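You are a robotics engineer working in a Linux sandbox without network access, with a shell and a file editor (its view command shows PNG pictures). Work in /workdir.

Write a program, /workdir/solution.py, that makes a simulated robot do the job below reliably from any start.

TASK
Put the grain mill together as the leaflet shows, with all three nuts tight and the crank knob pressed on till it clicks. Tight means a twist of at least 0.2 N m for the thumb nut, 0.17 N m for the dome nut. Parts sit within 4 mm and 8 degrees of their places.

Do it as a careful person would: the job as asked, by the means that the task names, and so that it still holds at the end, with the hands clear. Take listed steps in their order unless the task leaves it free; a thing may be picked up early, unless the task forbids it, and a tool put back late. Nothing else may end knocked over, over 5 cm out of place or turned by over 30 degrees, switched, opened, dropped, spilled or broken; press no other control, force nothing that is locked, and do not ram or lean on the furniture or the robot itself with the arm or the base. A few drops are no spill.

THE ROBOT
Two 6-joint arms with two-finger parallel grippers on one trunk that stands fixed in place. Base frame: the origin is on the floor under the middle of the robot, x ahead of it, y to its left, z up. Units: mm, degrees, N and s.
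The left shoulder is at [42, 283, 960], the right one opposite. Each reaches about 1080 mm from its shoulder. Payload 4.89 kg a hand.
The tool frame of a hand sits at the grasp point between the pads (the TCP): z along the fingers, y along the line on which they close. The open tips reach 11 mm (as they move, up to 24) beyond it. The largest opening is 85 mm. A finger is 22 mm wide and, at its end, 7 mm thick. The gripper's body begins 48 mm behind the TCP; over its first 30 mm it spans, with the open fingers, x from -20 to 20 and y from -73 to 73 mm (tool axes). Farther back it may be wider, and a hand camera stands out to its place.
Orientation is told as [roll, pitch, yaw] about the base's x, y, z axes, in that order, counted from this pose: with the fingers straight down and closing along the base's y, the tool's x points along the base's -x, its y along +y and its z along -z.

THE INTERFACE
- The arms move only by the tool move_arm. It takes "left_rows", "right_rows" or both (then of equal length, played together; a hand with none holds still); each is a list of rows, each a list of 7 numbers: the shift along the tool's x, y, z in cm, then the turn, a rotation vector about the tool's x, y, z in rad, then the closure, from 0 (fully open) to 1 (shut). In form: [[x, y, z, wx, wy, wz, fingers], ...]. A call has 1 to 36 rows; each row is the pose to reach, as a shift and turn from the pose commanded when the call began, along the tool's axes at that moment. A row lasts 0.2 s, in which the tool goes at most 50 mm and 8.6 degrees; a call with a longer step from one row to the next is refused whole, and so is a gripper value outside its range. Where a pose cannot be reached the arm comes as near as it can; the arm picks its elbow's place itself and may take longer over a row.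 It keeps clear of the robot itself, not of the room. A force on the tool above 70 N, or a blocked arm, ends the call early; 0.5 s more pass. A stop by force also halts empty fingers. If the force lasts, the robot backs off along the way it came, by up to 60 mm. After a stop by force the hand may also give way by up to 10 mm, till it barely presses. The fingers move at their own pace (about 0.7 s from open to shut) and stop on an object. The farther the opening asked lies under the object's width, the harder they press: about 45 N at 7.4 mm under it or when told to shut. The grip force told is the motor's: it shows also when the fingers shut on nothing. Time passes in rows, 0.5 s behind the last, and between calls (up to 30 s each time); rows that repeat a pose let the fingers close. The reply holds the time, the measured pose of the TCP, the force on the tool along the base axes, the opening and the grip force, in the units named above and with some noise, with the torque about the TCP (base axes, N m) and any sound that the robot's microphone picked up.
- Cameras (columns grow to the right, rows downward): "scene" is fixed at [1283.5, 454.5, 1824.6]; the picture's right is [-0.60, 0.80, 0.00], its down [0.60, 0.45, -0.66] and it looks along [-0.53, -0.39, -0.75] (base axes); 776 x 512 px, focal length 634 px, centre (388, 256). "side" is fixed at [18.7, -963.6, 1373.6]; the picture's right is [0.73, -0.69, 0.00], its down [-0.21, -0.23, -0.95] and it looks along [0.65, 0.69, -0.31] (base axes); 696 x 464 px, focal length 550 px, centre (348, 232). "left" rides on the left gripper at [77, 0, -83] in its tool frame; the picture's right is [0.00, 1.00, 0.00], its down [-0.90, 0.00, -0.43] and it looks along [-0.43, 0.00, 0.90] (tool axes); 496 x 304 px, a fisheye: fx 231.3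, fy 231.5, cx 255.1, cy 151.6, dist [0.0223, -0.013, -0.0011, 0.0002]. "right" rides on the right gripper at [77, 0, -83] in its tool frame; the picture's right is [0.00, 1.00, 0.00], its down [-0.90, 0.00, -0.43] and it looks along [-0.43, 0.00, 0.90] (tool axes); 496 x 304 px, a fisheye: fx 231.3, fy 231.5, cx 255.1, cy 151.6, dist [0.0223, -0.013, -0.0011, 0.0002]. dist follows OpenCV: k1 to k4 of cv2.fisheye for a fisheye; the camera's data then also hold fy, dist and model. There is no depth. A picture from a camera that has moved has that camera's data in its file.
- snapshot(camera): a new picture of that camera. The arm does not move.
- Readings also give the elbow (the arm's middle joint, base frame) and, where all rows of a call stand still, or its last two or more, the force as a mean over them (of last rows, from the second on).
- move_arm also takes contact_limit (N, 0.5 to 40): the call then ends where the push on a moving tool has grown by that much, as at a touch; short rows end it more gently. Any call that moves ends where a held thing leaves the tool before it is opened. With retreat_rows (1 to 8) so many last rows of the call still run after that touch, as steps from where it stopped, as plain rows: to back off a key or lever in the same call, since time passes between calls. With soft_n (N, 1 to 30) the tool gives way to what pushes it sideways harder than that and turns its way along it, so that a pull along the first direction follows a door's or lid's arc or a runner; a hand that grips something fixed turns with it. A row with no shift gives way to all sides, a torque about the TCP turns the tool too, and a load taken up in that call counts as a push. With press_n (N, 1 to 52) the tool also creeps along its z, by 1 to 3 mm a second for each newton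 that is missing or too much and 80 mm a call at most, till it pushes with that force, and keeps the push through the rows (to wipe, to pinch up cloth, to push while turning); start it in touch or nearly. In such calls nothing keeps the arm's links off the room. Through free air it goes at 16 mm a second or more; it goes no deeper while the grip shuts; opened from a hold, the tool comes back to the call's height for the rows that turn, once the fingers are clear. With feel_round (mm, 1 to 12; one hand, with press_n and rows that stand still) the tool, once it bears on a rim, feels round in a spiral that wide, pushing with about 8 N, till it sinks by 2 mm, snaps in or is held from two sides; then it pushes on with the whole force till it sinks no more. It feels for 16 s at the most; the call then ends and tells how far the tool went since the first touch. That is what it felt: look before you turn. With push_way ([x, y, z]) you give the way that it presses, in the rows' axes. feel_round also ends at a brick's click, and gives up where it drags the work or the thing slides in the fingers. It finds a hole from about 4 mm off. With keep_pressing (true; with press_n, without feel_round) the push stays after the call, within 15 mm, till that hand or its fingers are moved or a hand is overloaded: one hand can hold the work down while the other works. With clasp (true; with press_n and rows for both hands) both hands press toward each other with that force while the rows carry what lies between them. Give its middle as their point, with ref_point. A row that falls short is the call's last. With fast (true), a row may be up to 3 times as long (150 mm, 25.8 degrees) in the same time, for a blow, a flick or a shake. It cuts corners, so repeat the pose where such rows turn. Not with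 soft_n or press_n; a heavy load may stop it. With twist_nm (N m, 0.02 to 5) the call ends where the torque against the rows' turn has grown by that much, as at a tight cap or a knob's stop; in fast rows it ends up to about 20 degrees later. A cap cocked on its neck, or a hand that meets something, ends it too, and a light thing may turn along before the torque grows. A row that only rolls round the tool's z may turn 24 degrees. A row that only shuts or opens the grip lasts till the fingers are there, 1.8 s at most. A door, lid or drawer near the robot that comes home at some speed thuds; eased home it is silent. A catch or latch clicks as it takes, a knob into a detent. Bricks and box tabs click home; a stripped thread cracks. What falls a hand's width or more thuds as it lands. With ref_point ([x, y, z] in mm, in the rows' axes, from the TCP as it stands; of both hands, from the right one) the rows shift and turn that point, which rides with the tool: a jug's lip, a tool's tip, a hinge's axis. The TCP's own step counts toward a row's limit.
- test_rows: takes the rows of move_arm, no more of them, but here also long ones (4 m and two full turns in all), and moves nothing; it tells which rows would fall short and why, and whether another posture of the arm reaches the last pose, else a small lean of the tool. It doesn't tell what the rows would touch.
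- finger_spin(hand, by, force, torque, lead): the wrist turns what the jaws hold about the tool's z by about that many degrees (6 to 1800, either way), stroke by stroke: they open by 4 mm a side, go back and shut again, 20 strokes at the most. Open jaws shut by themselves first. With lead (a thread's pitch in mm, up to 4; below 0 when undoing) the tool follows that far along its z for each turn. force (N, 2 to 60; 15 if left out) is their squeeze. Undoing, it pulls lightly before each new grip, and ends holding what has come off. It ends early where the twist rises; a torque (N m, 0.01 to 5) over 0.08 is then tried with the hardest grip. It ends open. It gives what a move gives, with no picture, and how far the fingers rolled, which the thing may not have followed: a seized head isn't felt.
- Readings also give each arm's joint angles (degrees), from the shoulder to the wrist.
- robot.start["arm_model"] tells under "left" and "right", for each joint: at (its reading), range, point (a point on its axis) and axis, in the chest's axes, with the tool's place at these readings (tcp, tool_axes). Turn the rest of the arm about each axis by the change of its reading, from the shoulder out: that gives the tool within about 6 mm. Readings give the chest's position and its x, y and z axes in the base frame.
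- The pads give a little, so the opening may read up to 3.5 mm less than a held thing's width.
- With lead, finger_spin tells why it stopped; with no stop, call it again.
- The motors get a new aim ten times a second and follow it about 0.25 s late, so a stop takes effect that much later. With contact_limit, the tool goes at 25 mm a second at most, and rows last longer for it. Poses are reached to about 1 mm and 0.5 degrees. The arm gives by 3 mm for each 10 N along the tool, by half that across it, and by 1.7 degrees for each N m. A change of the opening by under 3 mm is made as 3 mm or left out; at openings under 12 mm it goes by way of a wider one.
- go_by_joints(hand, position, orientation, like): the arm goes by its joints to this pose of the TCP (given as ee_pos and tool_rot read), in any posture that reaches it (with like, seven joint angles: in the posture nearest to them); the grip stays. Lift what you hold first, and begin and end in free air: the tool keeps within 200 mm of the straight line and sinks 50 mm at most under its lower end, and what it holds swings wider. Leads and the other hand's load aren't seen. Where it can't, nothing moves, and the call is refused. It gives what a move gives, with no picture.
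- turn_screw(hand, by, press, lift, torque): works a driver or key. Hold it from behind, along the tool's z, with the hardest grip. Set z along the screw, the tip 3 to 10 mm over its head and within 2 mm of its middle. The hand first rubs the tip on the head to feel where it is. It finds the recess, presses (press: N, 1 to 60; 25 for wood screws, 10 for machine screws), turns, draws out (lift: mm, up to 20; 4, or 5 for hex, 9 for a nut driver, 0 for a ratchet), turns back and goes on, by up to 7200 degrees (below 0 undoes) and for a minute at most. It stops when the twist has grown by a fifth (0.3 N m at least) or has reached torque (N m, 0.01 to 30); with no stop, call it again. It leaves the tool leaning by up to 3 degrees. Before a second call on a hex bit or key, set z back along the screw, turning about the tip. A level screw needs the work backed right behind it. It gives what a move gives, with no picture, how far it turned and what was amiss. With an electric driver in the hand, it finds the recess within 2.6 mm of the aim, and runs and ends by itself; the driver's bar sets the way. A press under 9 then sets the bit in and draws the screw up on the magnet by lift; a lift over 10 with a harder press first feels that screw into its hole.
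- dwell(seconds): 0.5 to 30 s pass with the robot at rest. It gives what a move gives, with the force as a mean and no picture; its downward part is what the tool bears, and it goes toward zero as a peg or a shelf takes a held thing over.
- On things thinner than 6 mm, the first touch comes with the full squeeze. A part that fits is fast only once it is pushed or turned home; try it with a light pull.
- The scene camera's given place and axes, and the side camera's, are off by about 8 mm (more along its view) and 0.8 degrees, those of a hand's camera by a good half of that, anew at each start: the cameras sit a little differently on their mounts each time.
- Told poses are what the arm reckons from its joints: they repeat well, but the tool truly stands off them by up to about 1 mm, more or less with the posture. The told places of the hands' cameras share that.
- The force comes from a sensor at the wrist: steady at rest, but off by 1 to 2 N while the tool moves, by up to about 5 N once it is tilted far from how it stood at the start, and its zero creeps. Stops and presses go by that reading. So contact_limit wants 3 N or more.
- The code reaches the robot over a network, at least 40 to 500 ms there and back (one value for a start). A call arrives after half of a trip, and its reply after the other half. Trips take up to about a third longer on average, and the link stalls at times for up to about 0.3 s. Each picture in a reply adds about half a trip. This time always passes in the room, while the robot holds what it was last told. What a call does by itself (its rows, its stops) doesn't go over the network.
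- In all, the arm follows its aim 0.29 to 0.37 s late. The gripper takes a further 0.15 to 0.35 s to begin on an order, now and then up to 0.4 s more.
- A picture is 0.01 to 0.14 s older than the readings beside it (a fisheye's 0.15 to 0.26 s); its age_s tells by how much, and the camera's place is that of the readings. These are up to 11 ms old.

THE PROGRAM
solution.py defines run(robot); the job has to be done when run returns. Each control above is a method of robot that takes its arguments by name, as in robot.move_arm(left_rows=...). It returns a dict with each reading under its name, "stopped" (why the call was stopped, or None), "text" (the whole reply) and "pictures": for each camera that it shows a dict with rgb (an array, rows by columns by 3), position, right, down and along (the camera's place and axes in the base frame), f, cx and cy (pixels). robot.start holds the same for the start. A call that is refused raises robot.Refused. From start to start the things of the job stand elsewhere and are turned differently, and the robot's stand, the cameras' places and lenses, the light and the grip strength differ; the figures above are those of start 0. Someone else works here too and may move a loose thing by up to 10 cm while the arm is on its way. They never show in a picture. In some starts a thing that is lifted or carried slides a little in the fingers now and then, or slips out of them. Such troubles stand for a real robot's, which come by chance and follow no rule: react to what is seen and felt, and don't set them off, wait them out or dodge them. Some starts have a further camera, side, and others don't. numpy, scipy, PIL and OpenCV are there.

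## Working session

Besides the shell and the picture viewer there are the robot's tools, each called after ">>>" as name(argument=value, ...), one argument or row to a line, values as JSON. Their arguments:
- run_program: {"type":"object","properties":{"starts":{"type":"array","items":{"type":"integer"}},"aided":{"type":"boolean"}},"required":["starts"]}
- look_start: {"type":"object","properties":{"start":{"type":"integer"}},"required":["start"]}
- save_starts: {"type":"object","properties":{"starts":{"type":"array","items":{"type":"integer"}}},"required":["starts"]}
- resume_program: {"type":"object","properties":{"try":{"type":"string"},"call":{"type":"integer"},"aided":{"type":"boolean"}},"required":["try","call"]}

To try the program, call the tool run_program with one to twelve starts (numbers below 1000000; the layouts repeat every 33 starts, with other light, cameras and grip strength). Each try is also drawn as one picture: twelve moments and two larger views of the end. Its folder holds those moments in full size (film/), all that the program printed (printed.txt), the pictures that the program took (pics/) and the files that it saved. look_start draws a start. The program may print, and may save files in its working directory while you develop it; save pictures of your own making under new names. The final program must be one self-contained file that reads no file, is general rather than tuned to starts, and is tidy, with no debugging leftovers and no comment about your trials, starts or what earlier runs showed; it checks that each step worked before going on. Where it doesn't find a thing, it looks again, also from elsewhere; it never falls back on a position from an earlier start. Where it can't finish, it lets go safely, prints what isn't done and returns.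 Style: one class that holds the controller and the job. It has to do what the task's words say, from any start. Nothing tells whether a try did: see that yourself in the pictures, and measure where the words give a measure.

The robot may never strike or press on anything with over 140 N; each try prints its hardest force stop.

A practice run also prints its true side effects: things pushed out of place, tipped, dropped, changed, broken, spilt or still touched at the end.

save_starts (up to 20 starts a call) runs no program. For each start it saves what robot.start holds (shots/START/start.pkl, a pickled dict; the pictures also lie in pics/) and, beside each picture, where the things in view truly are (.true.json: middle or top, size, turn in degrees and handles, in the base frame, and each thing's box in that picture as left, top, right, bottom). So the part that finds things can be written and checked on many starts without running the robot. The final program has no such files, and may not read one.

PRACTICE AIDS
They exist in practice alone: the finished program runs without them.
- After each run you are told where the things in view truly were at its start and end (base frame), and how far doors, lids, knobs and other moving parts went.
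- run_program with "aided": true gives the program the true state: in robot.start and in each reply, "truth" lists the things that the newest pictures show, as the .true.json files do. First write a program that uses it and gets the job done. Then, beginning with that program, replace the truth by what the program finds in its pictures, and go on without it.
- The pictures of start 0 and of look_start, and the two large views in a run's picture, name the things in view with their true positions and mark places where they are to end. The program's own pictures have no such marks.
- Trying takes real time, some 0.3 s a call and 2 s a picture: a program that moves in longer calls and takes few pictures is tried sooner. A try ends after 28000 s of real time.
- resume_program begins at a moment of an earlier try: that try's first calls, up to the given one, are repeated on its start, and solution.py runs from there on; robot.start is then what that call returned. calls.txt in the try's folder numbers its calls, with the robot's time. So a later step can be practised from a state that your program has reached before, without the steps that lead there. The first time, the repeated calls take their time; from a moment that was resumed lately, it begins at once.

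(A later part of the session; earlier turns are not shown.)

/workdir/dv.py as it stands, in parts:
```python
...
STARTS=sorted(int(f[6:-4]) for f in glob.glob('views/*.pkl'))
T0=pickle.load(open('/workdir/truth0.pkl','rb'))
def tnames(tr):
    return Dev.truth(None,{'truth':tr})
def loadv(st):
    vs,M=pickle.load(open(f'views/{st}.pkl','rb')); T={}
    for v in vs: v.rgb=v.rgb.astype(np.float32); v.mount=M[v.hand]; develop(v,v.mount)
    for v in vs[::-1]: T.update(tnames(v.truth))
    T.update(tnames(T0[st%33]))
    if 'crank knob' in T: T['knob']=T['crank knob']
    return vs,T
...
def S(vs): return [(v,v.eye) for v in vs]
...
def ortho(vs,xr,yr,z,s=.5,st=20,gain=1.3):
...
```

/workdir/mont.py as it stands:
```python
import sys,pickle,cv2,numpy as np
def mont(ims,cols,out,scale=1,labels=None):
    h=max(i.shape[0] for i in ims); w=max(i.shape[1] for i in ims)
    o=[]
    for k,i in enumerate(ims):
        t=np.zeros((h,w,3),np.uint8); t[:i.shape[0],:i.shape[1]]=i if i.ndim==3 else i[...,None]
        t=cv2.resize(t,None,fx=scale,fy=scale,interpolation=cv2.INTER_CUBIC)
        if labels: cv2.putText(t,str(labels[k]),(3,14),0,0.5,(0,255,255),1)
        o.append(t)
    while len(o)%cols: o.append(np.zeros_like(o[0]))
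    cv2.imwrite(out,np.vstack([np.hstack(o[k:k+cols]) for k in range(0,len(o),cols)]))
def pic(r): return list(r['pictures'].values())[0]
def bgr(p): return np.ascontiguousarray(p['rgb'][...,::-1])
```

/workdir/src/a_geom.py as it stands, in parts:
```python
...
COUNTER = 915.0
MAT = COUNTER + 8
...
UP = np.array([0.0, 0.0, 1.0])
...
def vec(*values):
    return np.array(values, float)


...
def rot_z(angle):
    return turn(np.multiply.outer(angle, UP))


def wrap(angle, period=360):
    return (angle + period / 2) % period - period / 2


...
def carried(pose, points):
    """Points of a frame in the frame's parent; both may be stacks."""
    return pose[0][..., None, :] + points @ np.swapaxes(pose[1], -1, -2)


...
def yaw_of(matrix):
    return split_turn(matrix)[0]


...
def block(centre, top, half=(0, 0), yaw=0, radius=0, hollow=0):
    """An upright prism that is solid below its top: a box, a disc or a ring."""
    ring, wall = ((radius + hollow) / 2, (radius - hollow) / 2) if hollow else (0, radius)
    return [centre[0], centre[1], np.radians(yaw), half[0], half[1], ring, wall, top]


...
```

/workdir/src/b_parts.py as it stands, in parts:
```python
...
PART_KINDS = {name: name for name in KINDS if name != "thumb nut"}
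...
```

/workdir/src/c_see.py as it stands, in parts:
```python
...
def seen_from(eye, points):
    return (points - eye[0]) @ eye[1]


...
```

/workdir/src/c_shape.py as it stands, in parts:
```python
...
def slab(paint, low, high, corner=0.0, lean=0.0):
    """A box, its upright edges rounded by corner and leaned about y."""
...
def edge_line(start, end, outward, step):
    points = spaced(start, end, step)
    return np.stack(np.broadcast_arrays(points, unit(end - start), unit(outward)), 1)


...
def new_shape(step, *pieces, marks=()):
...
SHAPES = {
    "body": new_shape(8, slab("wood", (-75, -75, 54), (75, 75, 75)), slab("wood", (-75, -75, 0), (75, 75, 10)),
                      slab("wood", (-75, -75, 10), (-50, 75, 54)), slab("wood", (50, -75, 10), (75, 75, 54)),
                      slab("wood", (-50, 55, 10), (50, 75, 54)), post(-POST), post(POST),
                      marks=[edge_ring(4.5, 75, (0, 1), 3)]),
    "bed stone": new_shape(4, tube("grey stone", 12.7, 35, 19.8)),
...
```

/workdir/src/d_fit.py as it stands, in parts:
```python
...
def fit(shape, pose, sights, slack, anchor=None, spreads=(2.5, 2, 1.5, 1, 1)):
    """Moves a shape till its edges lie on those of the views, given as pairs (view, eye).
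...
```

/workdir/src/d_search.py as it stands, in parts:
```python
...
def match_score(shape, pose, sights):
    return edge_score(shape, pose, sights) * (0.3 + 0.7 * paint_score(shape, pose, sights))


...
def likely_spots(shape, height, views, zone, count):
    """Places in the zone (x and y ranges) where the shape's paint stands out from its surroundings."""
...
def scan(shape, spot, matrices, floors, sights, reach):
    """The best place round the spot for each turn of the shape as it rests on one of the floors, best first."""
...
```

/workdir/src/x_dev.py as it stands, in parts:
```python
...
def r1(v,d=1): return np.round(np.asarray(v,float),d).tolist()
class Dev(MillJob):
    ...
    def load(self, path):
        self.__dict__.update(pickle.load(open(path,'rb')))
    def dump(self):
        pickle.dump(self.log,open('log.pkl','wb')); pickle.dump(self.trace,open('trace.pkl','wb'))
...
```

```bash
cd /workdir; cat src/x_dev.py dv.py ts.py
```

```text
# ======================= DEV ONLY =======================
import pickle, time, os
TRUTH_NAMES = {'mill body':'body','mill spring':'spring','mill spindle':'spindle','stone casing':'casing','grain hopper':'hopper','mill bridge':'bridge','bronze bushing':'bushing','nylon collar':'collar','mill crank':'crank','flour tray':'tray'}
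def r1(v,d=1): return np.round(np.asarray(v,float),d).tolist()
class Dev(MillJob):
    calls=0; log=[]; verbose=0; cut=34
    def command(self, control, **a):
        s=super().command(control, **a); self.calls+=1
        self.trace.append((self.calls,control,{k:v for k,v in a.items() if 'rows' not in k},{k:v for k,v in self.state.items() if k not in('pictures','truth')}))
        return s
    trace=[]
    def snap(self, cam, name=''):
        r=self.robot.snapshot(camera=cam); self.calls+=1
        if cam in SIDE: r['ee']=self.pose(cam); r['opening']=self.opening(cam)
        self.log.append((name,r)); return r
    def truth(self, r=None):
        r=r or self.snap('scene'); out={}
        for t in r['truth'] if isinstance(r['truth'],list) else r['truth']['things']:
            n=TRUTH_NAMES.get(t['name'],t['name'])
            if n=='thumb nut': n='second thumb nut' if 'first thumb nut' in out else 'first thumb nut'
            out[n]=t
        return out
    def use_truth(self, T, names=None):
        for n,t in T.items():
            if n in self.parts and (names is None or n in names):
                p=self.parts[n]; p.pose=(vec(t['centre'][0],t['centre'][1],t['foot_top_z'][0]),rot_z(t['yaw']))
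    def tell(self, hand, what=''):
        h=self.held[hand]; s=self.state
        where=compose(self.pose(hand),h.pose)[0]-self.parts['body'].pose[0] if h else self.pose(hand)[0]
        print(f"#{self.calls} t{s['time_s']:.0f} {what}",r1(where),'F',r1(s[hand+'_force']),'M',r1(s[hand+'_moment'],2),'op',s[hand+'_opening'],s[hand+'_grasp_force'],(s['stopped'] or '')[:self.cut].replace('stopped in row','STOP').replace(' hand): the force on the tool',''), self.extra())
    def extra(self):
        return ' | '.join(l for l in self.state['text'].split('\n') if not any(l.startswith(k) for k in('time','left','right','chest','stopped')))[:300]
    def show(self, name, T=None):
        T=T or self.truth(); t=T.get(name); b=self.parts['body'].pose[0]
        print('  truth',name,t and (r1(vec(*t['centre'])-b,0),r1(vec(*t['foot_top_z'])-915,0),t['yaw'],t['tilt']))
    def save(self, name):
        pickle.dump({k:v for k,v in self.__dict__.items() if k not in('robot','state')},open(f'state_{name}.pkl','wb')); print('  cp',name,self.calls)
    def load(self, path):
        self.__dict__.update(pickle.load(open(path,'rb')))
    def dump(self):
        pickle.dump(self.log,open('log.pkl','wb')); pickle.dump(self.trace,open('trace.pkl','wb'))
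    def seat(self, z, x=0, yaw=0):
        return compose(self.parts['body'].pose,(vec(x,0,z),rot_z(yaw)))
    def xpick(self, part, seats, hands=tuple(SIDE), rise=30):
        t=time.process_time(); plan=self.plan_grip(part,seats,hands,rise); hand=plan.hand
        print(part.name,hand,'lean',plan.grip.lean,'score',round(plan.score,1),'cpu',round(time.process_time()-t,1))
        self.park(OTHER[hand])
        self.closure[hand]=max(0,1-(part.kind.width+part.kind.play)/FULL_OPENING)
        self.travel({hand:raised(plan.take,45)}); self.settle(hand,raised(plan.take,45))
        if self.glide({hand:plan.take},10,contact_limit=10): self.tell(hand,'touch')
        tool=self.pose(hand)
        self.set_jaws(hand,0)
        p,R=compose(inverse(tool),plan.start); q,Q=compose(inverse(plan.take),plan.start); p[1]=q[1]
        self.held[hand]=Record(part=part,pose=(p,Q)); self.spin=yaw_of(plan.start[1])-yaw_of(part.pose[1])
        print('   op',self.opening(hand),self.state[hand+'_grasp_force'])
        return hand,plan
    def over(self,hand,goal,h):
        return raised(compose(goal,inverse(self.held[hand].pose)),h)
    def xrelease(self,hand,play=None):
        hold=self.held[hand]; hold.part.pose=compose(self.pose(hand),hold.pose)
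        self.set_jaws(hand,min(FULL_OPENING,hold.part.kind.width+(play or hold.part.kind.play))); self.held[hand]=None

    def known_fixtures(self,start):
        T=pickle.load(open('/workdir/truth0.pkl','rb'))[start%33]
        c=[t['centre'] for t in T if t['name']=='mill bridge'][0]
        sh=np.round((vec(c[0],c[1])-[750,-163])/50)*50
        self.fixtures=[block(sh+[735,330],MAT,(130,250)),block(sh+[755,-255],MAT,(100,112))]
        self.fixtures+=[block(sh+[749.5,-583]+d*vec(.995,-.096),915+260*min(d+10,170)/170,(10,216),-5.5,1) for d in range(10,190,20)]
        self.fixtures+=[block(sh+[740+x,-192],933,(5,45),0,.5) for x in(-33,38)]+[block(sh+[826,-220],965,radius=13)]
    def xinsert(self,name,hand,goal,entry,play=None,rise=25):
        j=self
        s=j.glide({hand:j.over(hand,goal,entry-10)},1.2,contact_limit=5)
        if s and entry>20:
            j.tell(hand,'enter')
            j.command('move_arm',**{hand+'_rows':[[0]*6+[1]]*3},press_n=8,feel_round=4,push_way=list(j.pose(hand)[1].T@-UP)); j.track_aim(hand); j.tell(hand,'feel'); s=None
        if not s and entry>40: s=j.glide({hand:j.over(hand,goal,15)},5,contact_limit=6)
        if not s: s=j.glide({hand:j.over(hand,goal,-12)},1.5,contact_limit=5)
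        j.tell(hand,'seat')
        j.snap(hand,name+' seated')
        j.xrelease(hand,play); j.shift(hand,rise*UP); j.show(name,j.truth(j.snap(hand,name+' done')))
        j.save(name.split()[0]+'_done')
    def xstep(self,name,z,entry,rise,x=0,play=None):
        j=self; part=j.parts[name]
        hand,plan=j.xpick(part,[j.seat(z,x)],rise=rise); goal=plan.goal
        j.travel({hand:j.over(hand,goal,entry+6)}); j.settle(hand,j.over(hand,goal,entry+6))
        j.snap(hand,name+' over'); j.goal=goal; j.hand=hand; j.save(name.split()[0])
        j.xinsert(name,hand,goal,entry,play)
    def resume(self,run,name,calls):
        import glob
        self.load(glob.glob(f'/workdir/runs/{run}*')[0]+f'/state_{name}.pkl'); self.calls=calls
        self.kinds_fresh()
    def kinds_fresh(self):
        for n,p in self.parts.items(): p.kind=KINDS[PART_KINDS[n]]
    def roll(self,h,a,step=20,hold=1,d=(0,0,0),**kw):
        n=max(1,int(np.ceil(abs(a)/step)))
        rows=[list(vec(*d)*k/n/10)+[0,0,np.radians(a)*k/n,self.closure[h]] for k in range(1,n+1)]
        s=self.command('move_arm',**{h+'_rows':rows+[rows[-1]]*hold},**kw); self.track_aim(h); return s
    def rep(self,h,w='',cut=110):
        s=self.state; print(w,'q7',s[h+'_joint angles'][-1],'z',round(s[h+'_ee_pos'][2]-915,1),'F',r1(s[h+'_force']),'Mz',s[h+'_moment'][2],'op',s[h+'_opening'],s[h+'_grasp_force'],(s['stopped'] or '')[:cut].replace('stopped in row','STOP'),self.extra())
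    def nuts(self,h):
        T=self.truth(self.snap(h)); print('   nuts',[(t['yaw'],t['foot_top_z'][0]-915) for n,t in T.items() if 'nut' in n and t['centre'][2]>1000],[(n,T[n]['yaw'],T[n]['centre'][:2]) for n in('body','crank') if n in T and T[n]['centre'][2]>1000])
    def q7(self,h): return self.state[h+'_joint angles'][-1]
    def strokes(self,h,width,n=12,pitch=1.25,tw=.12):
        j=self; op,cl=1-(width+9)/85.3,1-(width-3)/85.3
        F0=j.force(h)
        for k in range(n):
            back=-160-j.q7(h); nb=int(np.ceil(abs(back)/23))
            rows=[[0]*6+[op]]+[[0,0,0,0,0,np.radians(back)*i/nb,op] for i in range(1,nb+1)]
            rows+=[rows[-1],rows[-1][:6]+[cl]]
            j.command('move_arm',**{h+'_rows':rows}); j.closure[h]=cl
            Fg=j.force(h)
            s=j.roll(h,320,22,0,d=(0,0,pitch*320/360),twist_nm=tw)
            print('  st',k,j.state['time_s'],r1(Fg),r1(j.force(h)),j.state[h+'_moment'][2],j.opening(h),j.state[h+'_grasp_force'],round(j.q7(h)),round(j.pose(h)[0][2]-915,1),(s or '')[:18])
            if s: return
    def xlook(self,h,tgt,d,dist,name,up=(0,0,1)):
        CAMR=np.array([[0,1,0],[-.9029,0,-.4299],[-.4299,0,.9029]]).T
        d=unit(vec(*d)); best=None
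        for sgn in(1,-1):
            r=unit(np.cross(d,up))*sgn; R=np.array([r,np.cross(d,r),d]).T@CAMR.T; u,_,vt=np.linalg.svd(R); R=u@vt
            g=(vec(*tgt)-d*dist-R@vec(77,0,-83),R); m=reach_margin(h,g)
            if m>5 and (best is None or slant(R@DOWN)<slant(best[1]@DOWN)): best=g
        self.travel({h:best},rest=3); return self.snap(h,name)
import pickle,glob,time,sys
from solution import *
from mont import mont
from ds import hcat,vcat
STARTS=sorted(int(f[6:-4]) for f in glob.glob('views/*.pkl'))
T0=pickle.load(open('/workdir/truth0.pkl','rb'))
def tnames(tr):
    return Dev.truth(None,{'truth':tr})
def loadv(st):
    vs,M=pickle.load(open(f'views/{st}.pkl','rb')); T={}
    for v in vs: v.rgb=v.rgb.astype(np.float32); v.mount=M[v.hand]; develop(v,v.mount)
    for v in vs[::-1]: T.update(tnames(v.truth))
    T.update(tnames(T0[st%33]))
    if 'crank knob' in T: T['knob']=T['crank knob']
    return vs,T
def grid(v,c,half,n):
    a=unit(vec(*c)-v.eye[0]); r=unit(np.cross(a,UP)) if abs(a[2])<.995 else vec(0,-1,0); d=np.cross(a,r); g=np.linspace(-half,half,n)
    return vec(*c)+g[None,:,None]*r+g[:,None,None]*d,(a,r,d)
def crop(v,c,half,n=160,gain=1.25,pts=None,cols=None):
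    P,(a,r,d)=grid(v,c,half,n); im=sample(v.rgb,to_pixels(v.lens,v.eye,P),cv2.INTER_CUBIC)
    im=np.ascontiguousarray((255*(np.clip(im,0,255)/255)**(1/gain)).astype(np.uint8)[...,::-1])
    if pts is not None:
        q=pts-v.eye[0]; D=np.linalg.norm(vec(*c)-v.eye[0]); q=q/(q@a)[:,None]*D
        for k,(x,y) in enumerate(zip((q@r/half+1)/2*(n-1),(q@d/half+1)/2*(n-1))):
            if 0<=x<n-1 and 0<=y<n-1: im[int(round(y)),int(round(x))]=(0,255,0) if cols is None else cols[k]
    return im
def near(vs,c,k=1):
    out=[]
    for v in vs:
        u=to_pixels(v.lens,v.eye,vec(*c))
        if 40<u[0]<456 and 20<u[1]<(240 if 215<u[0]<295 else 165): out.append((np.linalg.norm(v.eye[0]-c),len(out),v))
    return [v for _,_,v in sorted(out)[:k]]
def S(vs): return [(v,v.eye) for v in vs]
def over(v,shape,pose,half,n=200,**k):
    p,d,s=outline(shape,seen_from(pose,v.eye[0])[None]); return crop(v,pose[0]+pose[1]@shape.centre,half,n,pts=carried(pose,p[s]),**k)
def shp(n): return SHAPES[PART_KINDS.get(n,n)]
def tpose(t): return (vec(t['centre'][0],t['centre'][1],t['foot_top_z'][0]),rot_z(t['yaw']))
def ortho(vs,xr,yr,z,s=.5,st=20,gain=1.3):
    y,x=np.meshgrid(np.arange(yr[1],yr[0],-s),np.arange(xr[1],xr[0],-s)); G=np.stack([x,y,0*x+z],-1); I=[];W=[]
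    for v in vs:
        u=to_pixels(v.lens,v.eye,G); I.append(sample(v.rgb,u,cv2.INTER_CUBIC)); W.append(sample(v.clear,u,0)*(300/np.linalg.norm(G-v.eye[0],axis=-1))**6)
    I=np.array(I);W=np.array(W)[...,None]; im=(I*W).sum(0)/(W.sum(0)+1e-9)
    im=np.ascontiguousarray((255*(np.clip(im,0,255)/255)**(1/gain)).astype(np.uint8)[...,::-1])
    for a in range(int(np.ceil(xr[0]/st))*st,xr[1],st):
        for b in range(int(np.ceil(yr[0]/st))*st,yr[1],st):
            q=(int((yr[1]-b)/s),int((xr[1]-a)/s)); cv2.circle(im,q,1,(0,255,0) if a%100 or b%100 else (0,0,255),-1)
            if a%100==0 and b%100==0: cv2.putText(im,f'{a},{b}',q,0,.35,(0,255,255))
    return im
from dv import *
names=sys.argv[1].split(','); sts=eval(sys.argv[2]); NC=int(sys.argv[3]) if len(sys.argv)>3 else 6
for s in sts:
    vs,T=loadv(s); V=[v for v in vs if v.name=='survey']; b=T['bridge']['centre']
    zone=((b[0]-150,b[0]+170),(b[1]-235,b[1]+780))
    body=part_blocks(KINDS['body'],tpose(T['body'])); none=np.array([block((0,0),0)])
    out=[]
    for n in names:
        lk=LOOKS[PART_KINDS[n]]; t=time.process_time()
        spots=likely_spots(lk.shape,lk.height,V,zone,NC); F=search(lk,spots,V,none if n=='body' else np.array(body)); t=time.process_time()-t
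        C=[p[0]+p[1]@lk.shape.centre for _,p in F]
        if n not in T: out.append(f'{n[:6]} ? {F[0][0]:.2f} {r1(C[0],0)} t{slant(F[0][1][1]):.0f}'); continue
        tc=[vec(*T[m]['centre']) for m in T if PART_KINDS.get(m)==PART_KINDS[n]]; c=vec(*T[n]['centre'])
        rank=[k for k,p in enumerate(spots) if np.linalg.norm((p-c)[:2],np.inf)<lk.reach+2]
        good=[k for k in range(len(F)) if np.linalg.norm(C[k]-c)<8]; bad=[F[k][0] for k in range(len(F)) if min(np.linalg.norm(C[k]-x) for x in tc)>=14]
        if good:
            k=good[0]; out.append(f"{'!' if bad and bad[0]>F[k][0] else ''}{n[:6]} r{rank[0] if rank else '-'} {F[k][0]:.2f}/{bad[0] if bad else 0:.2f} e{np.linalg.norm(C[k]-c):.0f} t{slant(F[k][1][1]):.0f}/{T[n]['tilt']}"+(f" y{wrap(yaw_of(F[k][1][1])-T[n]['yaw']):.0f}" if n in('body','tray','crank') else '')+(f' {t:.1f}s' if s==sts[0] else ''))
        else: out.append(f"!!{n[:6]} r{rank[0] if rank else '-'} {F[0][0]:.2f} t{T[n]['tilt']}")
    print(s,' | '.join(out),flush=True)
```

```bash
cd /workdir; cat > t.py <<'E'
from dv import *
ims=[]
for s in (33,41):
    vs,T=loadv(s); V=[v for v in vs if v.name=='survey']
    ims.append(ortho(V,(500,980),(-520,700),925,s=1.0,st=50))
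cv2.imwrite('v.png',np.vstack(ims))
E
OMP_NUM_THREADS=1 python3 t.py
```

```text
(no output)
```

View /workdir/v.png

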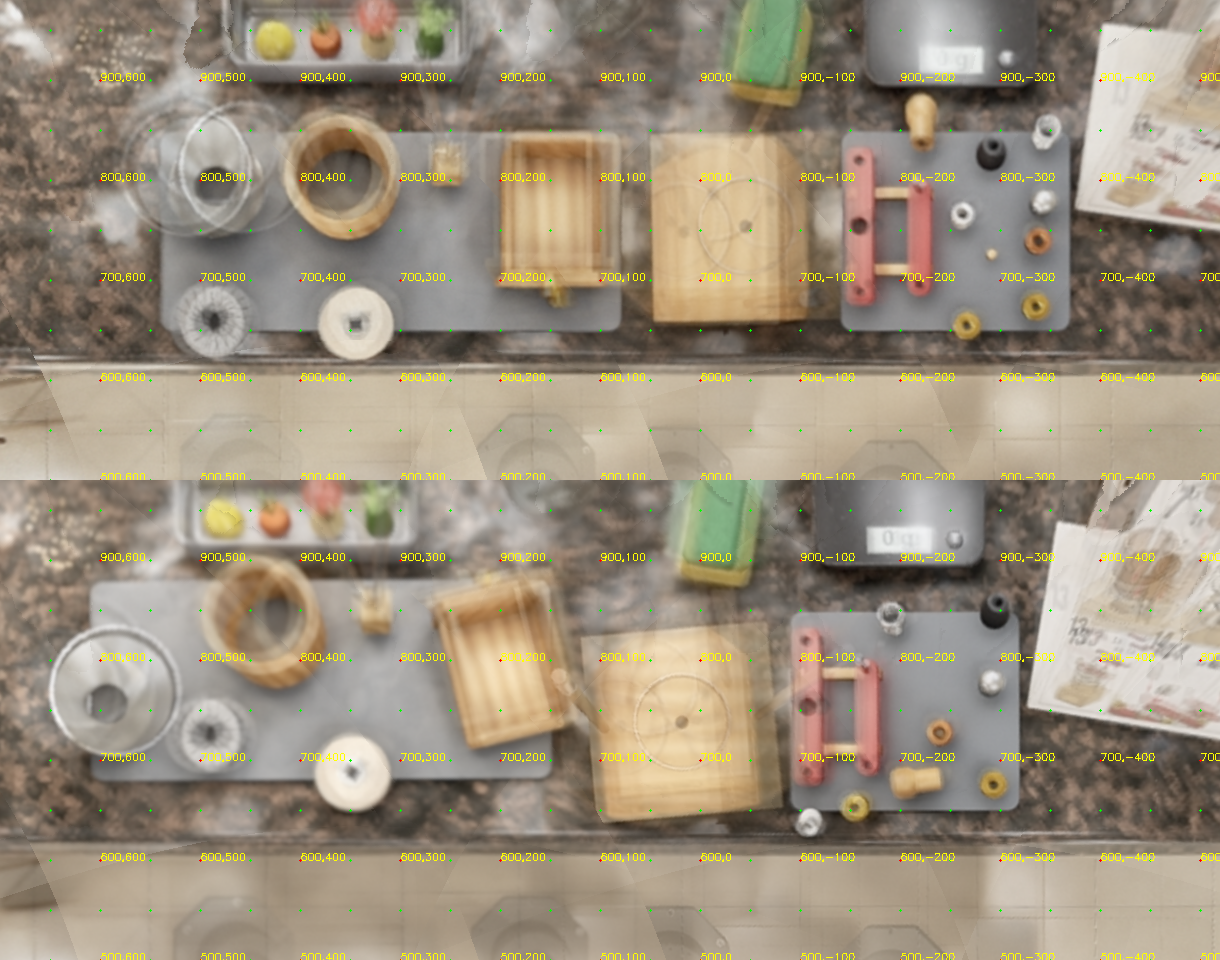

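View /workdir/start0/pics/000_scene.png

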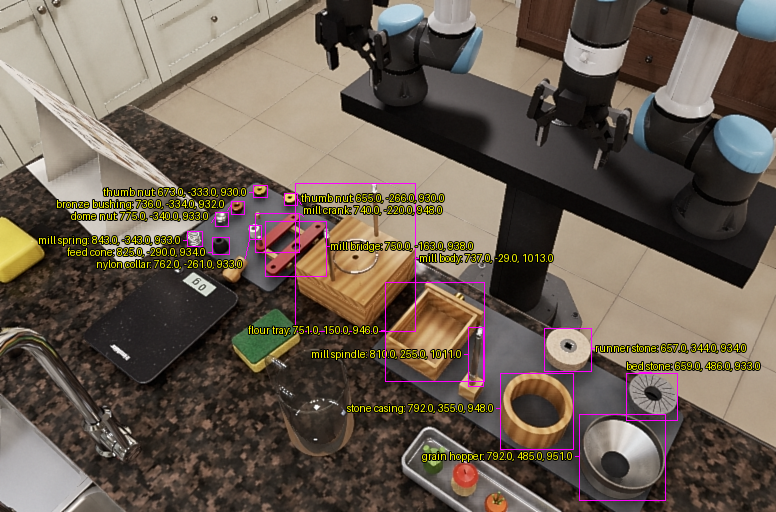

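```bash
cd /workdir; cat > t.py <<'E'
from dv import *
for s in range(33):
    T=tnames(T0[s]); b=T['body']
    print(s,'body',r1(b['centre'][:2],0),b['yaw'],'|',' '.join(f"{n.replace('thumb ','')[:8]}:{t['tilt']}" for n,t in T.items() if t['tilt']>6),'| miss',[n for n in PART_KINDS if n not in T and n!='knob'], 'tray',T['tray']['yaw'])
E
OMP_NUM_THREADS=1 python3 t.py
```

```text
0 body [737.0, -29.0] 1.0 |  | miss [] tray -90.0
1 body [657.0, -74.0] 3.0 | bed ston:12 feed con:27 collar:90 first nu:14 | miss [] tray -94.0
2 body [677.0, 61.0] 86.0 | bed ston:13 spring:90 first nu:14 | miss [] tray 12.0
3 body [662.0, 91.0] -90.0 | spring:90 feed con:23 | miss [] tray 79.0
4 body [683.0, -75.0] -78.0 | crank:10 | miss [] tray 95.0
5 body [685.0, -23.0] 1.0 | hopper:12 | miss [] tray -90.0
6 body [752.0, -122.0] -88.0 | spring:27 | miss [] tray -90.0
7 body [645.0, -32.0] -92.0 | hopper:11 | miss [] tray -95.0
8 body [725.0, 23.0] -85.0 | collar:27 | miss [] tray 104.0
9 body [669.0, -82.0] -93.0 |  | miss [] tray 178.0
10 body [728.0, -34.0] -90.0 |  | miss [] tray -94.0
11 body [709.0, -85.0] -95.0 | feed con:23 crank:23 first nu:35 | miss [] tray 110.0
12 body [649.0, -80.0] -170.0 | crank:9 first nu:90 | miss [] tray -11.0
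13 body [722.0, 27.0] -77.0 | runner s:20 | miss [] tray 86.0
14 body [671.0, 31.0] -87.0 | crank:24 first nu:44 second n:14 | miss [] tray 176.0
15 body [654.0, -135.0] -78.0 | spring:90 crank:10 | miss [] tray -91.0
16 body [705.0, -26.0] -96.0 | bed ston:12 feed con:26 hopper:8 first nu:14 | miss [] tray -88.0
17 body [630.0, -72.0] 85.0 | hopper:11 | miss [] tray -90.0
18 body [664.0, -24.0] -95.0 | collar:90 first nu:40 second n:42 dome nut:24 | miss [] tray -91.0
19 body [641.0, -94.0] 90.0 | first nu:46 | miss [] tray -73.0
20 body [649.0, 31.0] -82.0 | runner s:23 second n:49 | miss [] tray -119.0
21 body [673.0, -62.0] -89.0 | bed ston:10 feed con:27 hopper:12 collar:90 second n:14 | miss [] tray -90.0
22 body [618.0, 54.0] -92.0 | bed ston:18 feed con:25 | miss [] tray -81.0
23 body [636.0, -34.0] -88.0 | spring:25 runner s:16 hopper:12 | miss [] tray 88.0
24 body [661.0, -66.0] -80.0 | crank:10 | miss [] tray -91.0
25 body [673.0, -24.0] -93.0 | crank:10 first nu:47 | miss [] tray 100.0
26 body [669.0, -30.0] -80.0 | first nu:50 second n:35 | miss [] tray -90.0
27 body [692.0, -74.0] -97.0 |  | miss [] tray -99.0
28 body [776.0, 17.0] 170.0 | feed con:22 first nu:33 | miss [] tray -92.0
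29 body [659.0, -83.0] -81.0 | second n:90 | miss [] tray -97.0
30 body [732.0, -34.0] -90.0 | runner s:17 dome nut:30 | miss [] tray -97.0
31 body [650.0, 29.0] -95.0 | first nu:14 second n:43 dome nut:27 | miss [] tray -90.0
32 body [632.0, -39.0] -90.0 | feed con:26 hopper:10 bushing:90 | miss [] tray 3.0
```

```bash
cd /workdir; cat > t.py <<'E'
from dv import *
SHAPES['small board']=new_shape(12,slab('felt',(-100,-115,0),(100,115,8),12))
SHAPES['long board']=new_shape(14,slab('felt',(-100,-230,0),(100,230,8),12))
none=np.array([block((0,0),0)]); out={}
for s in STARTS[int(sys.argv[1])::2]:
    vs,T=loadv(s); V=[v for v in vs if v.name=='survey']; t=time.process_time()
    line=f'{s} '; out[s]={}
    for n,zone in (('small board',((560,840),(-420,-100))),('long board',((560,840),(200,500)))):
        sh=SHAPES[n]; big=((zone[0][0]-200,zone[0][1]+200),(zone[1][0]-200,zone[1][1]+200))
        spots=[p for p in likely_spots(sh,MAT,V,big,4) if zone[0][0]<p[0]<zone[0][1] and zone[1][0]<p[1]<zone[1][1]][:2]
        F=[]
        for p in spots:
            sights=S(sorted(V,key=lambda v:np.linalg.norm(v.eye[0]-p))[:6])
            for _,pose in scan(sh,p,rot_z(np.arange(-9,10,3)),[COUNTER],sights,70)[:3]:
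                pose=fit(sh,pose,sights,(10,10,.3,.1,.1,5),spreads=(5,3,2,1.5,1,1)); F.append((match_score(sh,pose,sights),pose))
        if not F: line+=' none'; continue
        sc,p=max(F,key=lambda f:f[0]); out[s][n]=p; ref=T['bridge' if n[0]=='s' else 'spindle']
        line+=f" {n[:5]} {sc:.2f} {r1(p[0][:2],0)} y{yaw_of(p[1]):.1f} rel {r1(seen_from(p,vec(*ref['centre']))[:2],0)} dy{wrap(ref['yaw']-yaw_of(p[1]),90):.0f} |"
    print(line,round(time.process_time()-t,1),flush=True)
pickle.dump(out,open(f'boards{sys.argv[1]}.pkl','wb'))
E
export OMP_NUM_THREADS=1; python3 t.py 0 > o0.txt & python3 t.py 1 > o1.txt; wait; cat o0.txt o1.txt | sort -n
```

```text
33  small 0.51 [750.0, -255.0] y-0.0 rel [0.0, 92.0] dy0 | long  0.27 [750.0, 324.0] y0.0 rel [60.0, -69.0] dy-0 | 0.4
34  small 0.52 [700.0, -306.0] y-0.1 rel [-0.0, 93.0] dy0 | long  0.31 [713.0, 392.0] y-4.2 rel [60.0, -174.0] dy0 | 0.3
35  small 0.57 [650.0, -155.0] y-0.1 rel [-0.0, 92.0] dy0 | long  0.16 [772.0, 363.0] y-6.2 rel [-36.0, -4.0] dy6 | 0.3
36  small 0.58 [647.0, -143.0] y4.4 rel [0.0, 92.0] dy-0 | none 0.1
37  small 0.45 [701.0, -305.0] y0.0 rel [-0.0, 92.0] dy-0 | long  0.43 [700.0, 267.0] y-2.3 rel [60.0, -55.0] dy0 | 0.4
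38  small 0.45 [650.0, -255.0] y0.0 rel [0.0, 92.0] dy-0 | long  0.39 [650.0, 308.0] y-0.1 rel [60.0, -53.0] dy0 | 0.4
39  none long  0.33 [751.0, 210.0] y-0.1 rel [59.0, -55.0] dy0 | 0.1
40  small 0.50 [650.0, -255.0] y-0.0 rel [-0.0, 92.0] dy0 | long  0.43 [667.0, 303.0] y-4.6 rel [59.0, -55.0] dy-0 | 0.5
41  small 0.54 [750.0, -204.0] y0.0 rel [0.0, 91.0] dy-0 | long  0.34 [781.0, 379.0] y0.4 rel [61.0, -55.0] dy-0 | 0.4
42  small 0.51 [700.0, -305.0] y-0.0 rel [0.0, 92.0] dy0 | long  0.20 [674.0, 383.0] y-2.1 rel [105.0, -182.0] dy0 | 0.4
43  small 0.51 [700.0, -255.0] y-0.1 rel [0.0, 92.0] dy0 | long  0.30 [705.0, 325.0] y-4.4 rel [61.0, -73.0] dy0 | 0.4
44  small 0.45 [700.0, -305.0] y-0.1 rel [0.0, 92.0] dy0 | long  0.27 [705.0, 275.0] y1.6 rel [60.0, -72.0] dy-1 | 0.4
45  small 0.46 [650.0, -305.0] y-0.1 rel [0.0, 92.0] dy0 | long  0.34 [650.0, 325.0] y0.1 rel [60.0, -120.0] dy-0 | 0.4
46  small 0.51 [749.0, -206.0] y-0.1 rel [1.0, 93.0] dy0 | long  0.26 [750.0, 394.0] y0.0 rel [60.0, -89.0] dy-0 | 0.4
47  small 0.59 [649.0, -205.0] y-0.0 rel [1.0, 92.0] dy0 | long  0.32 [649.0, 412.0] y-0.0 rel [61.0, -107.0] dy0 | 0.4
48  small 0.50 [649.0, -356.0] y-0.1 rel [1.0, 93.0] dy0 | long  0.28 [649.0, 307.0] y-0.0 rel [61.0, -151.0] dy0 | 0.5
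49  small 0.50 [699.0, -255.0] y-0.1 rel [1.0, 92.0] dy0 | long  0.36 [718.0, 314.0] y1.6 rel [60.0, -56.0] dy0 | 0.4
50  small 0.48 [657.0, -289.0] y-0.3 rel [-1.0, 91.0] dy0 | long  0.27 [650.0, 343.0] y0.0 rel [60.0, -138.0] dy-0 | 0.4
51  small 0.55 [650.0, -255.0] y-0.0 rel [0.0, 92.0] dy0 | long  0.34 [651.0, 309.0] y-0.5 rel [60.0, -55.0] dy-0 | 0.5
52  small 0.48 [651.0, -305.0] y0.0 rel [-1.0, 92.0] dy-0 | long  0.39 [651.0, 260.0] y0.0 rel [60.0, -55.0] dy-0 | 0.2
53  small 0.54 [649.0, -205.0] y-0.0 rel [1.0, 92.0] dy0 | long  0.31 [648.0, 387.0] y-1.4 rel [60.0, -55.0] dy0 | 0.4
54  small 0.53 [700.0, -305.0] y-0.1 rel [-0.0, 92.0] dy0 | long  0.41 [701.0, 260.0] y-0.0 rel [59.0, -54.0] dy0 | 0.4
55  small 0.52 [650.0, -156.0] y-0.2 rel [-0.0, 93.0] dy0 | long  0.32 [651.0, 511.0] y-1.8 rel [61.0, -165.0] dy-0 | 0.4
57  small 0.51 [641.0, -296.0] y-1.4 rel [0.0, 91.0] dy0 | long  0.28 [653.0, 334.0] y-0.6 rel [61.0, -110.0] dy-0 | 0.2
58  small 0.49 [705.0, -248.0] y-0.7 rel [0.0, 91.0] dy-0 | long  0.25 [669.0, 414.0] y0.2 rel [91.0, -159.0] dy-0 | 0.4
60  small 0.46 [710.0, -297.0] y-1.7 rel [1.0, 92.0] dy-0 | long  0.39 [701.0, 260.0] y-0.1 rel [59.0, -54.0] dy0 | 0.4
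61  small 0.52 [750.0, -205.0] y-0.1 rel [0.0, 92.0] dy0 | long  0.32 [765.0, 484.0] y-2.0 rel [60.0, -174.0] dy0 | 0.4
62  small 0.54 [650.0, -305.0] y0.0 rel [-0.0, 92.0] dy-0 | long  0.27 [644.0, 375.0] y-1.2 rel [60.0, -155.0] dy0 | 0.5
```

```bash
cd /workdir; cat > t.py <<'E'
from dv import *
B={**pickle.load(open('boards0.pkl','rb')),**pickle.load(open('boards1.pkl','rb'))}
ims=[]
for s in (34,35,42,48):
    vs,T=loadv(s); V=[v for v in vs if v.name=='survey']
    im=ortho(V,(500,920),(-600,800),923,s=1.3,st=1000)
    for n,h in (('small board',115),('long board',230)):
        if n in B[s]:
            c=carried(B[s][n],np.array([(-100,-h,8),(100,-h,8),(100,h,8),(-100,h,8)],float))
            cv2.polylines(im,[np.column_stack([(800-c[:,1])/1.3,(920-c[:,0])/1.3]).astype(np.int32)],True,(0,255,0))
    ims.append(im)
cv2.imwrite('v.png',np.vstack(ims))
E
OMP_NUM_THREADS=1 python3 t.py
```

```text
(no output)
```

View /workdir/v.png

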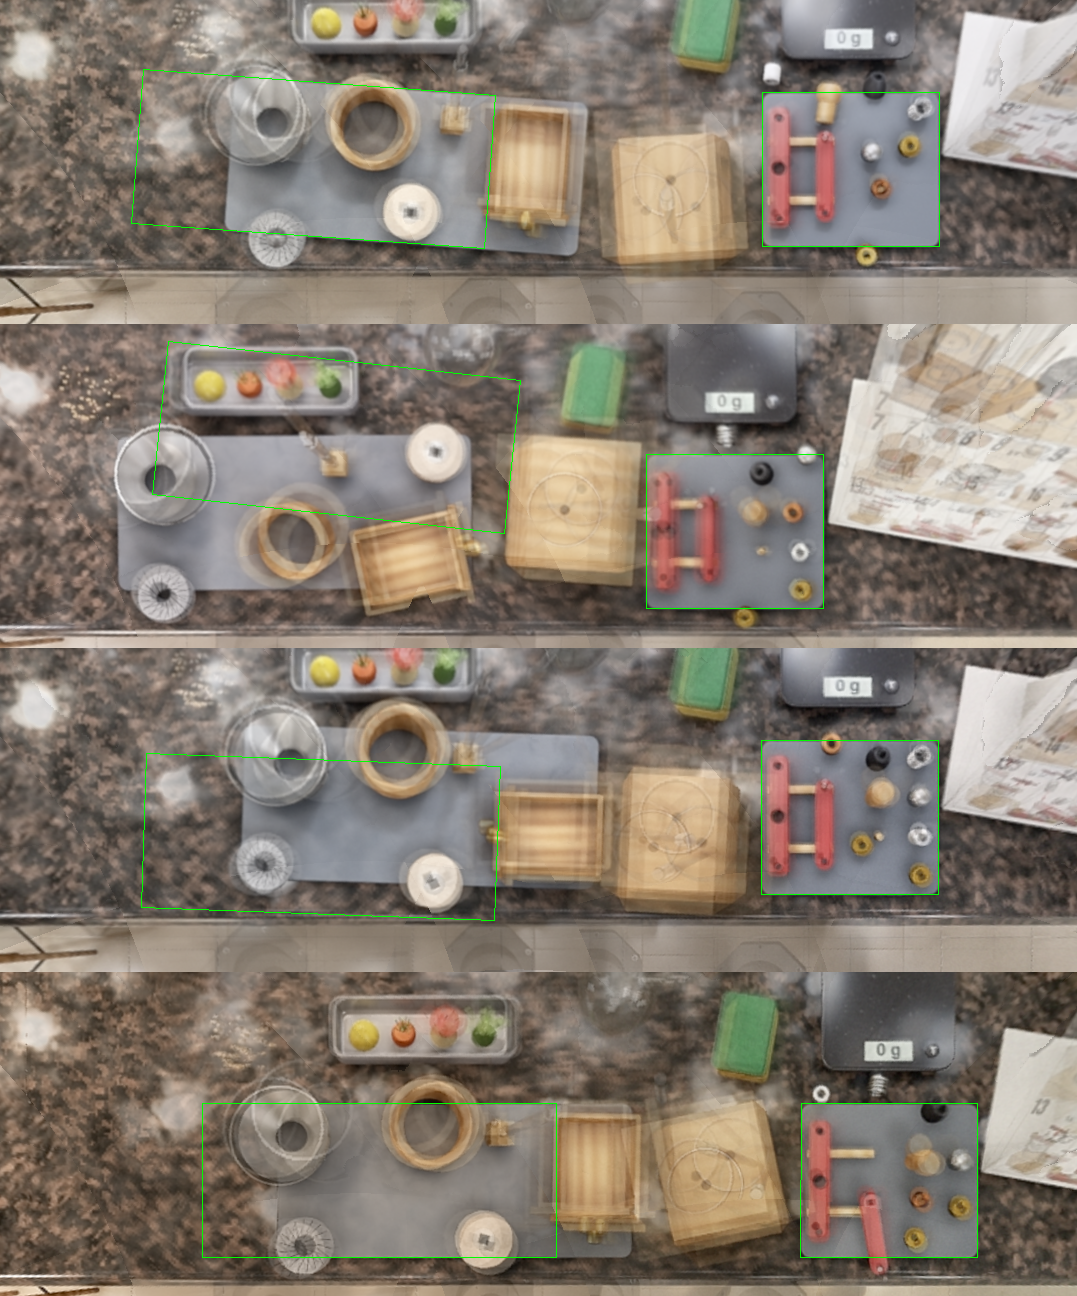

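```bash
cd /workdir; cat > t.py <<'E'
from dv import *
def rect(low,high,z,step):
    c=np.array([(low[0],low[1],z),(high[0],low[1],z),(high[0],high[1],z),(low[0],high[1],z)],float)
    return np.vstack([edge_line(c[k-1],c[k],UP,step) for k in range(4)])
FX={'small board':(new_shape(12,slab('felt',(-100,-115,0),(100,115,8),12)),None,np.arange(-9,10,3)),
 'long board':(new_shape(14,slab('felt',(-100,-230,0),(100,230,8),12),slab('wood',(45,-70,8),(75,-40,38))),(10,585),np.arange(-9,10,3)),
 'scale':(new_shape(10,slab('black',(0,-82,4),(215,82,20),15),slab('white',(10,-30,20),(35,30,20.5))),(141,3),np.arange(-6,7,3)),
 'sponge':(new_shape(6,slab('brass',(-47,-32,0),(47,32,22),8),slab('green',(-47,-32,22),(47,32,30),8)),(186,187),np.arange(-21,7,4)),
 'leaflet':(new_shape(14,slab('white',(0,-428,0),(311,0,1),lean=-57)),(13,-121),np.arange(-18,4,3)),
 'dish':(new_shape(10,slab('steel',(0,-120,20),(88,120,25),15)),(161,615),np.arange(-6,7,3))}
out={}; ims=[]
for s in STARTS[int(sys.argv[1])::2]:
    vs,T=loadv(s); V=[v for v in vs if v.name=='survey']; t=time.process_time()
    line=f'{s} '; out[s]={}
    for n,(sh,off,yaws) in FX.items():
        p=vec(700,-260,MAT) if off is None else out[s]['small board'][0]+vec(*off,0)+sh.centre
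        sights=S(sorted(V,key=lambda v:np.linalg.norm(v.eye[0]-p))[:6]); F=[]
        for _,pose in scan(sh,p,rot_z(yaws),[COUNTER],sights,150 if off is None else 60)[:3]:
            pose=fit(sh,pose,sights,(10,10,.3,.1,.1,5) if 'board' in n else (10,10,3,.1,2,5),spreads=(5,3,2,1.5,1,1)); F.append((match_score(sh,pose,sights),pose))
        sc,p=max(F,key=lambda f:f[0]); out[s][n]=p
        o=out[s]['small board'][0]; o=vec(round(o[0]/50)*50,round((o[1]+5)/50)*50-5,915)
        line+=f" {n[:3]} {sc:.2f} {' '.join(str(int(round(a))) for a in p[0]-o)} y{yaw_of(p[1]):.0f} |"
    print(line,round(time.process_time()-t,1),flush=True)
pickle.dump((out,FX),open(f'boards{sys.argv[1]}.pkl','wb'))
E
export OMP_NUM_THREADS=1; python3 t.py 0 > o0.txt & python3 t.py 1 > o1.txt; wait; cat o0.txt o1.txt | sort -n
```

```text
33  sma 0.51 0 0 0 y-0 | lon 0.34 0 564 -1 y-0 | sca 0.33 140 4 -2 y-0 | spo 0.71 179 184 2 y-10 | lea 0.43 23 -122 4 y-8 | dis 0.24 157 609 -21 y0 | 0.9
34  sma 0.52 0 -1 0 y-0 | lon 0.43 4 578 0 y-4 | sca 0.31 139 5 0 y0 | spo 0.68 180 184 1 y-10 | lea 0.34 18 -134 2 y-9 | dis 0.24 156 608 -5 y0 | 0.9
35  sma 0.56 0 0 0 y-0 | lon 0.40 26 573 0 y0 | sca 0.32 141 4 -2 y-0 | spo 0.64 181 185 0 y-10 | lea 0.45 12 -120 5 y-10 | dis 0.24 152 617 -2 y-1 | 0.9
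36  sma 0.31 -4 24 0 y4 | lon 0.38 -1 586 0 y-0 | sca 0.36 140 4 -2 y-0 | spo 0.65 179 184 1 y-10 | lea 0.43 12 -121 5 y-10 | dis 0.18 153 618 -15 y-3 | 0.9
37  sma 0.45 1 0 0 y0 | lon 0.42 0 572 0 y-2 | sca 0.33 139 6 0 y-0 | spo 0.74 180 185 2 y-10 | lea 0.47 12 -121 5 y-10 | dis 0.26 156 611 -21 y0 | 0.9
38  sma 0.45 0 0 0 y0 | lon 0.39 0 563 -1 y-0 | sca 0.25 141 4 -4 y-0 | spo 0.55 179 184 3 y-10 | lea 0.37 11 -121 3 y-10 | dis 0.21 152 608 -2 y-0 | 0.9
39  sma 0.47 0 0 0 y-0 | lon 0.34 1 565 0 y-0 | sca 0.37 139 6 -1 y-0 | spo 0.70 180 185 3 y-10 | lea 0.44 13 -119 3 y-10 | dis 0.24 163 604 -7 y0 | 0.9
40  sma 0.50 0 0 -2 y-0 | lon 0.42 17 558 -1 y-5 | sca 0.28 141 5 -3 y-0 | spo 0.74 180 185 0 y-10 | lea 0.35 11 -131 3 y-10 | dis 0.26 154 610 -6 y-0 | 0.8
41  sma 0.54 0 1 0 y0 | lon 0.34 31 584 0 y0 | sca 0.34 140 5 -2 y-0 | spo 0.70 179 185 2 y-10 | lea 0.51 5 -122 3 y-9 | dis 0.23 163 612 -13 y-1 | 0.9
42  sma 0.51 0 0 -1 y-0 | lon 0.36 14 560 0 y-2 | sca 0.37 139 6 -1 y-0 | spo 0.74 180 186 1 y-10 | lea 0.42 12 -124 2 y-10 | dis 0.23 157 608 -8 y0 | 0.8
43  sma 0.51 0 0 0 y-0 | lon 0.40 4 562 0 y-4 | sca 0.32 139 4 -2 y-0 | spo 0.58 180 185 1 y-10 | lea 0.35 10 -132 1 y-10 | dis 0.23 160 611 -13 y0 | 0.9
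44  sma 0.45 0 0 0 y-0 | lon 0.37 5 564 0 y2 | sca 0.25 139 6 -1 y-0 | spo 0.72 180 185 2 y-10 | lea 0.42 12 -122 4 y-10 | dis 0.23 154 609 -16 y0 | 0.9
45  sma 0.46 0 0 0 y-0 | lon 0.51 0 565 0 y0 | sca 0.26 140 4 -3 y0 | spo 0.61 180 185 2 y-10 | lea 0.41 10 -121 3 y-10 | dis 0.21 152 607 -1 y-0 | 0.8
46  sma 0.52 -1 -1 1 y-0 | lon 0.40 0 565 0 y0 | sca 0.26 140 3 -3 y-0 | spo 0.67 179 184 2 y-10 | lea 0.48 12 -121 3 y-10 | dis 0.28 162 613 -8 y-0 | 0.9
47  sma 0.59 -1 0 0 y-0 | lon 0.50 -1 564 0 y0 | sca 0.38 139 5 -2 y-0 | spo 0.70 179 184 2 y-10 | lea 0.36 8 -123 -5 y-7 | dis 0.26 149 609 2 y-0 | 0.9
48  sma 0.36 -1 -11 0 y-0 | lon 0.31 -1 565 0 y-0 | sca 0.41 139 4 -2 y-0 | spo 0.69 179 183 2 y-10 | lea 0.40 13 -135 -4 y-10 | dis 0.26 152 602 -2 y-0 | 0.8
49  sma 0.50 -1 0 0 y-0 | lon 0.36 18 568 0 y2 | sca 0.33 138 4 -3 y0 | spo 0.61 179 185 2 y-11 | lea 0.48 4 -122 3 y-8 | dis 0.25 157 610 -21 y0 | 0.9
50  sma 0.48 7 16 0 y-0 | lon 0.37 1 565 0 y0 | sca 0.26 141 6 -2 y0 | spo 0.67 180 187 2 y-10 | lea 0.34 17 -119 3 y-10 | dis 0.28 152 602 -16 y-0 | 0.9
51  sma 0.55 0 0 0 y-0 | lon 0.34 1 564 0 y-0 | sca 0.27 141 4 -3 y0 | spo 0.69 180 185 1 y-10 | lea 0.36 10 -131 4 y-10 | dis 0.25 156 610 -12 y0 | 0.9
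52  sma 0.48 1 0 0 y0 | lon 0.39 1 565 -1 y0 | sca 0.33 141 5 -1 y0 | spo 0.70 180 186 3 y-10 | lea 0.48 13 -122 5 y-10 | dis 0.24 153 609 -15 y-0 | 0.9
53  sma 0.54 -1 0 -1 y-0 | lon 0.31 -2 592 0 y-1 | sca 0.31 140 5 -2 y-0 | spo 0.71 179 185 1 y-10 | lea 0.33 10 -133 4 y-10 | dis 0.22 151 613 0 y-0 | 0.9
54  sma 0.53 0 0 -1 y-0 | lon 0.40 1 565 0 y-0 | sca 0.33 139 5 -1 y-0 | spo 0.72 180 184 2 y-10 | lea 0.49 11 -122 5 y-10 | dis 0.23 157 608 -4 y1 | 0.9
55  sma 0.52 0 -1 0 y-0 | lon 0.43 -3 555 0 y-2 | sca 0.32 140 3 -2 y-0 | spo 0.61 182 184 -1 y-9 | lea 0.41 11 -122 5 y-10 | dis 0.22 152 615 -1 y-1 | 0.9
57  sma 0.51 -9 9 0 y-1 | lon 0.35 3 584 0 y-1 | sca 0.28 140 5 -3 y0 | spo 0.65 179 185 2 y-10 | lea 0.45 12 -120 4 y-10 | dis 0.27 153 609 -17 y-0 | 0.8
58  sma 0.49 5 7 -1 y-1 | lon 0.42 0 565 -1 y-0 | sca 0.38 140 5 -3 y0 | spo 0.72 180 186 1 y-10 | lea 0.45 12 -119 4 y-10 | dis 0.29 157 610 -5 y0 | 0.9
60  sma 0.46 10 8 0 y-2 | lon 0.39 0 565 0 y-0 | sca 0.28 149 8 -1 y-1 | spo 0.71 179 185 2 y-10 | lea 0.37 21 -123 4 y-10 | dis 0.24 156 608 -2 y0 | 0.9
61  sma 0.52 0 0 0 y-0 | lon 0.38 11 570 0 y-2 | sca 0.35 140 4 -2 y-0 | spo 0.57 179 185 2 y-10 | lea 0.45 11 -121 4 y-10 | dis 0.22 165 615 -12 y-0 | 0.9
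62  sma 0.54 0 0 0 y0 | lon 0.34 -8 579 0 y-1 | sca 0.36 141 5 -2 y0 | spo 0.72 180 185 2 y-10 | lea 0.32 11 -133 5 y-10 | dis 0.24 154 611 -18 y-0 | 0.9
```

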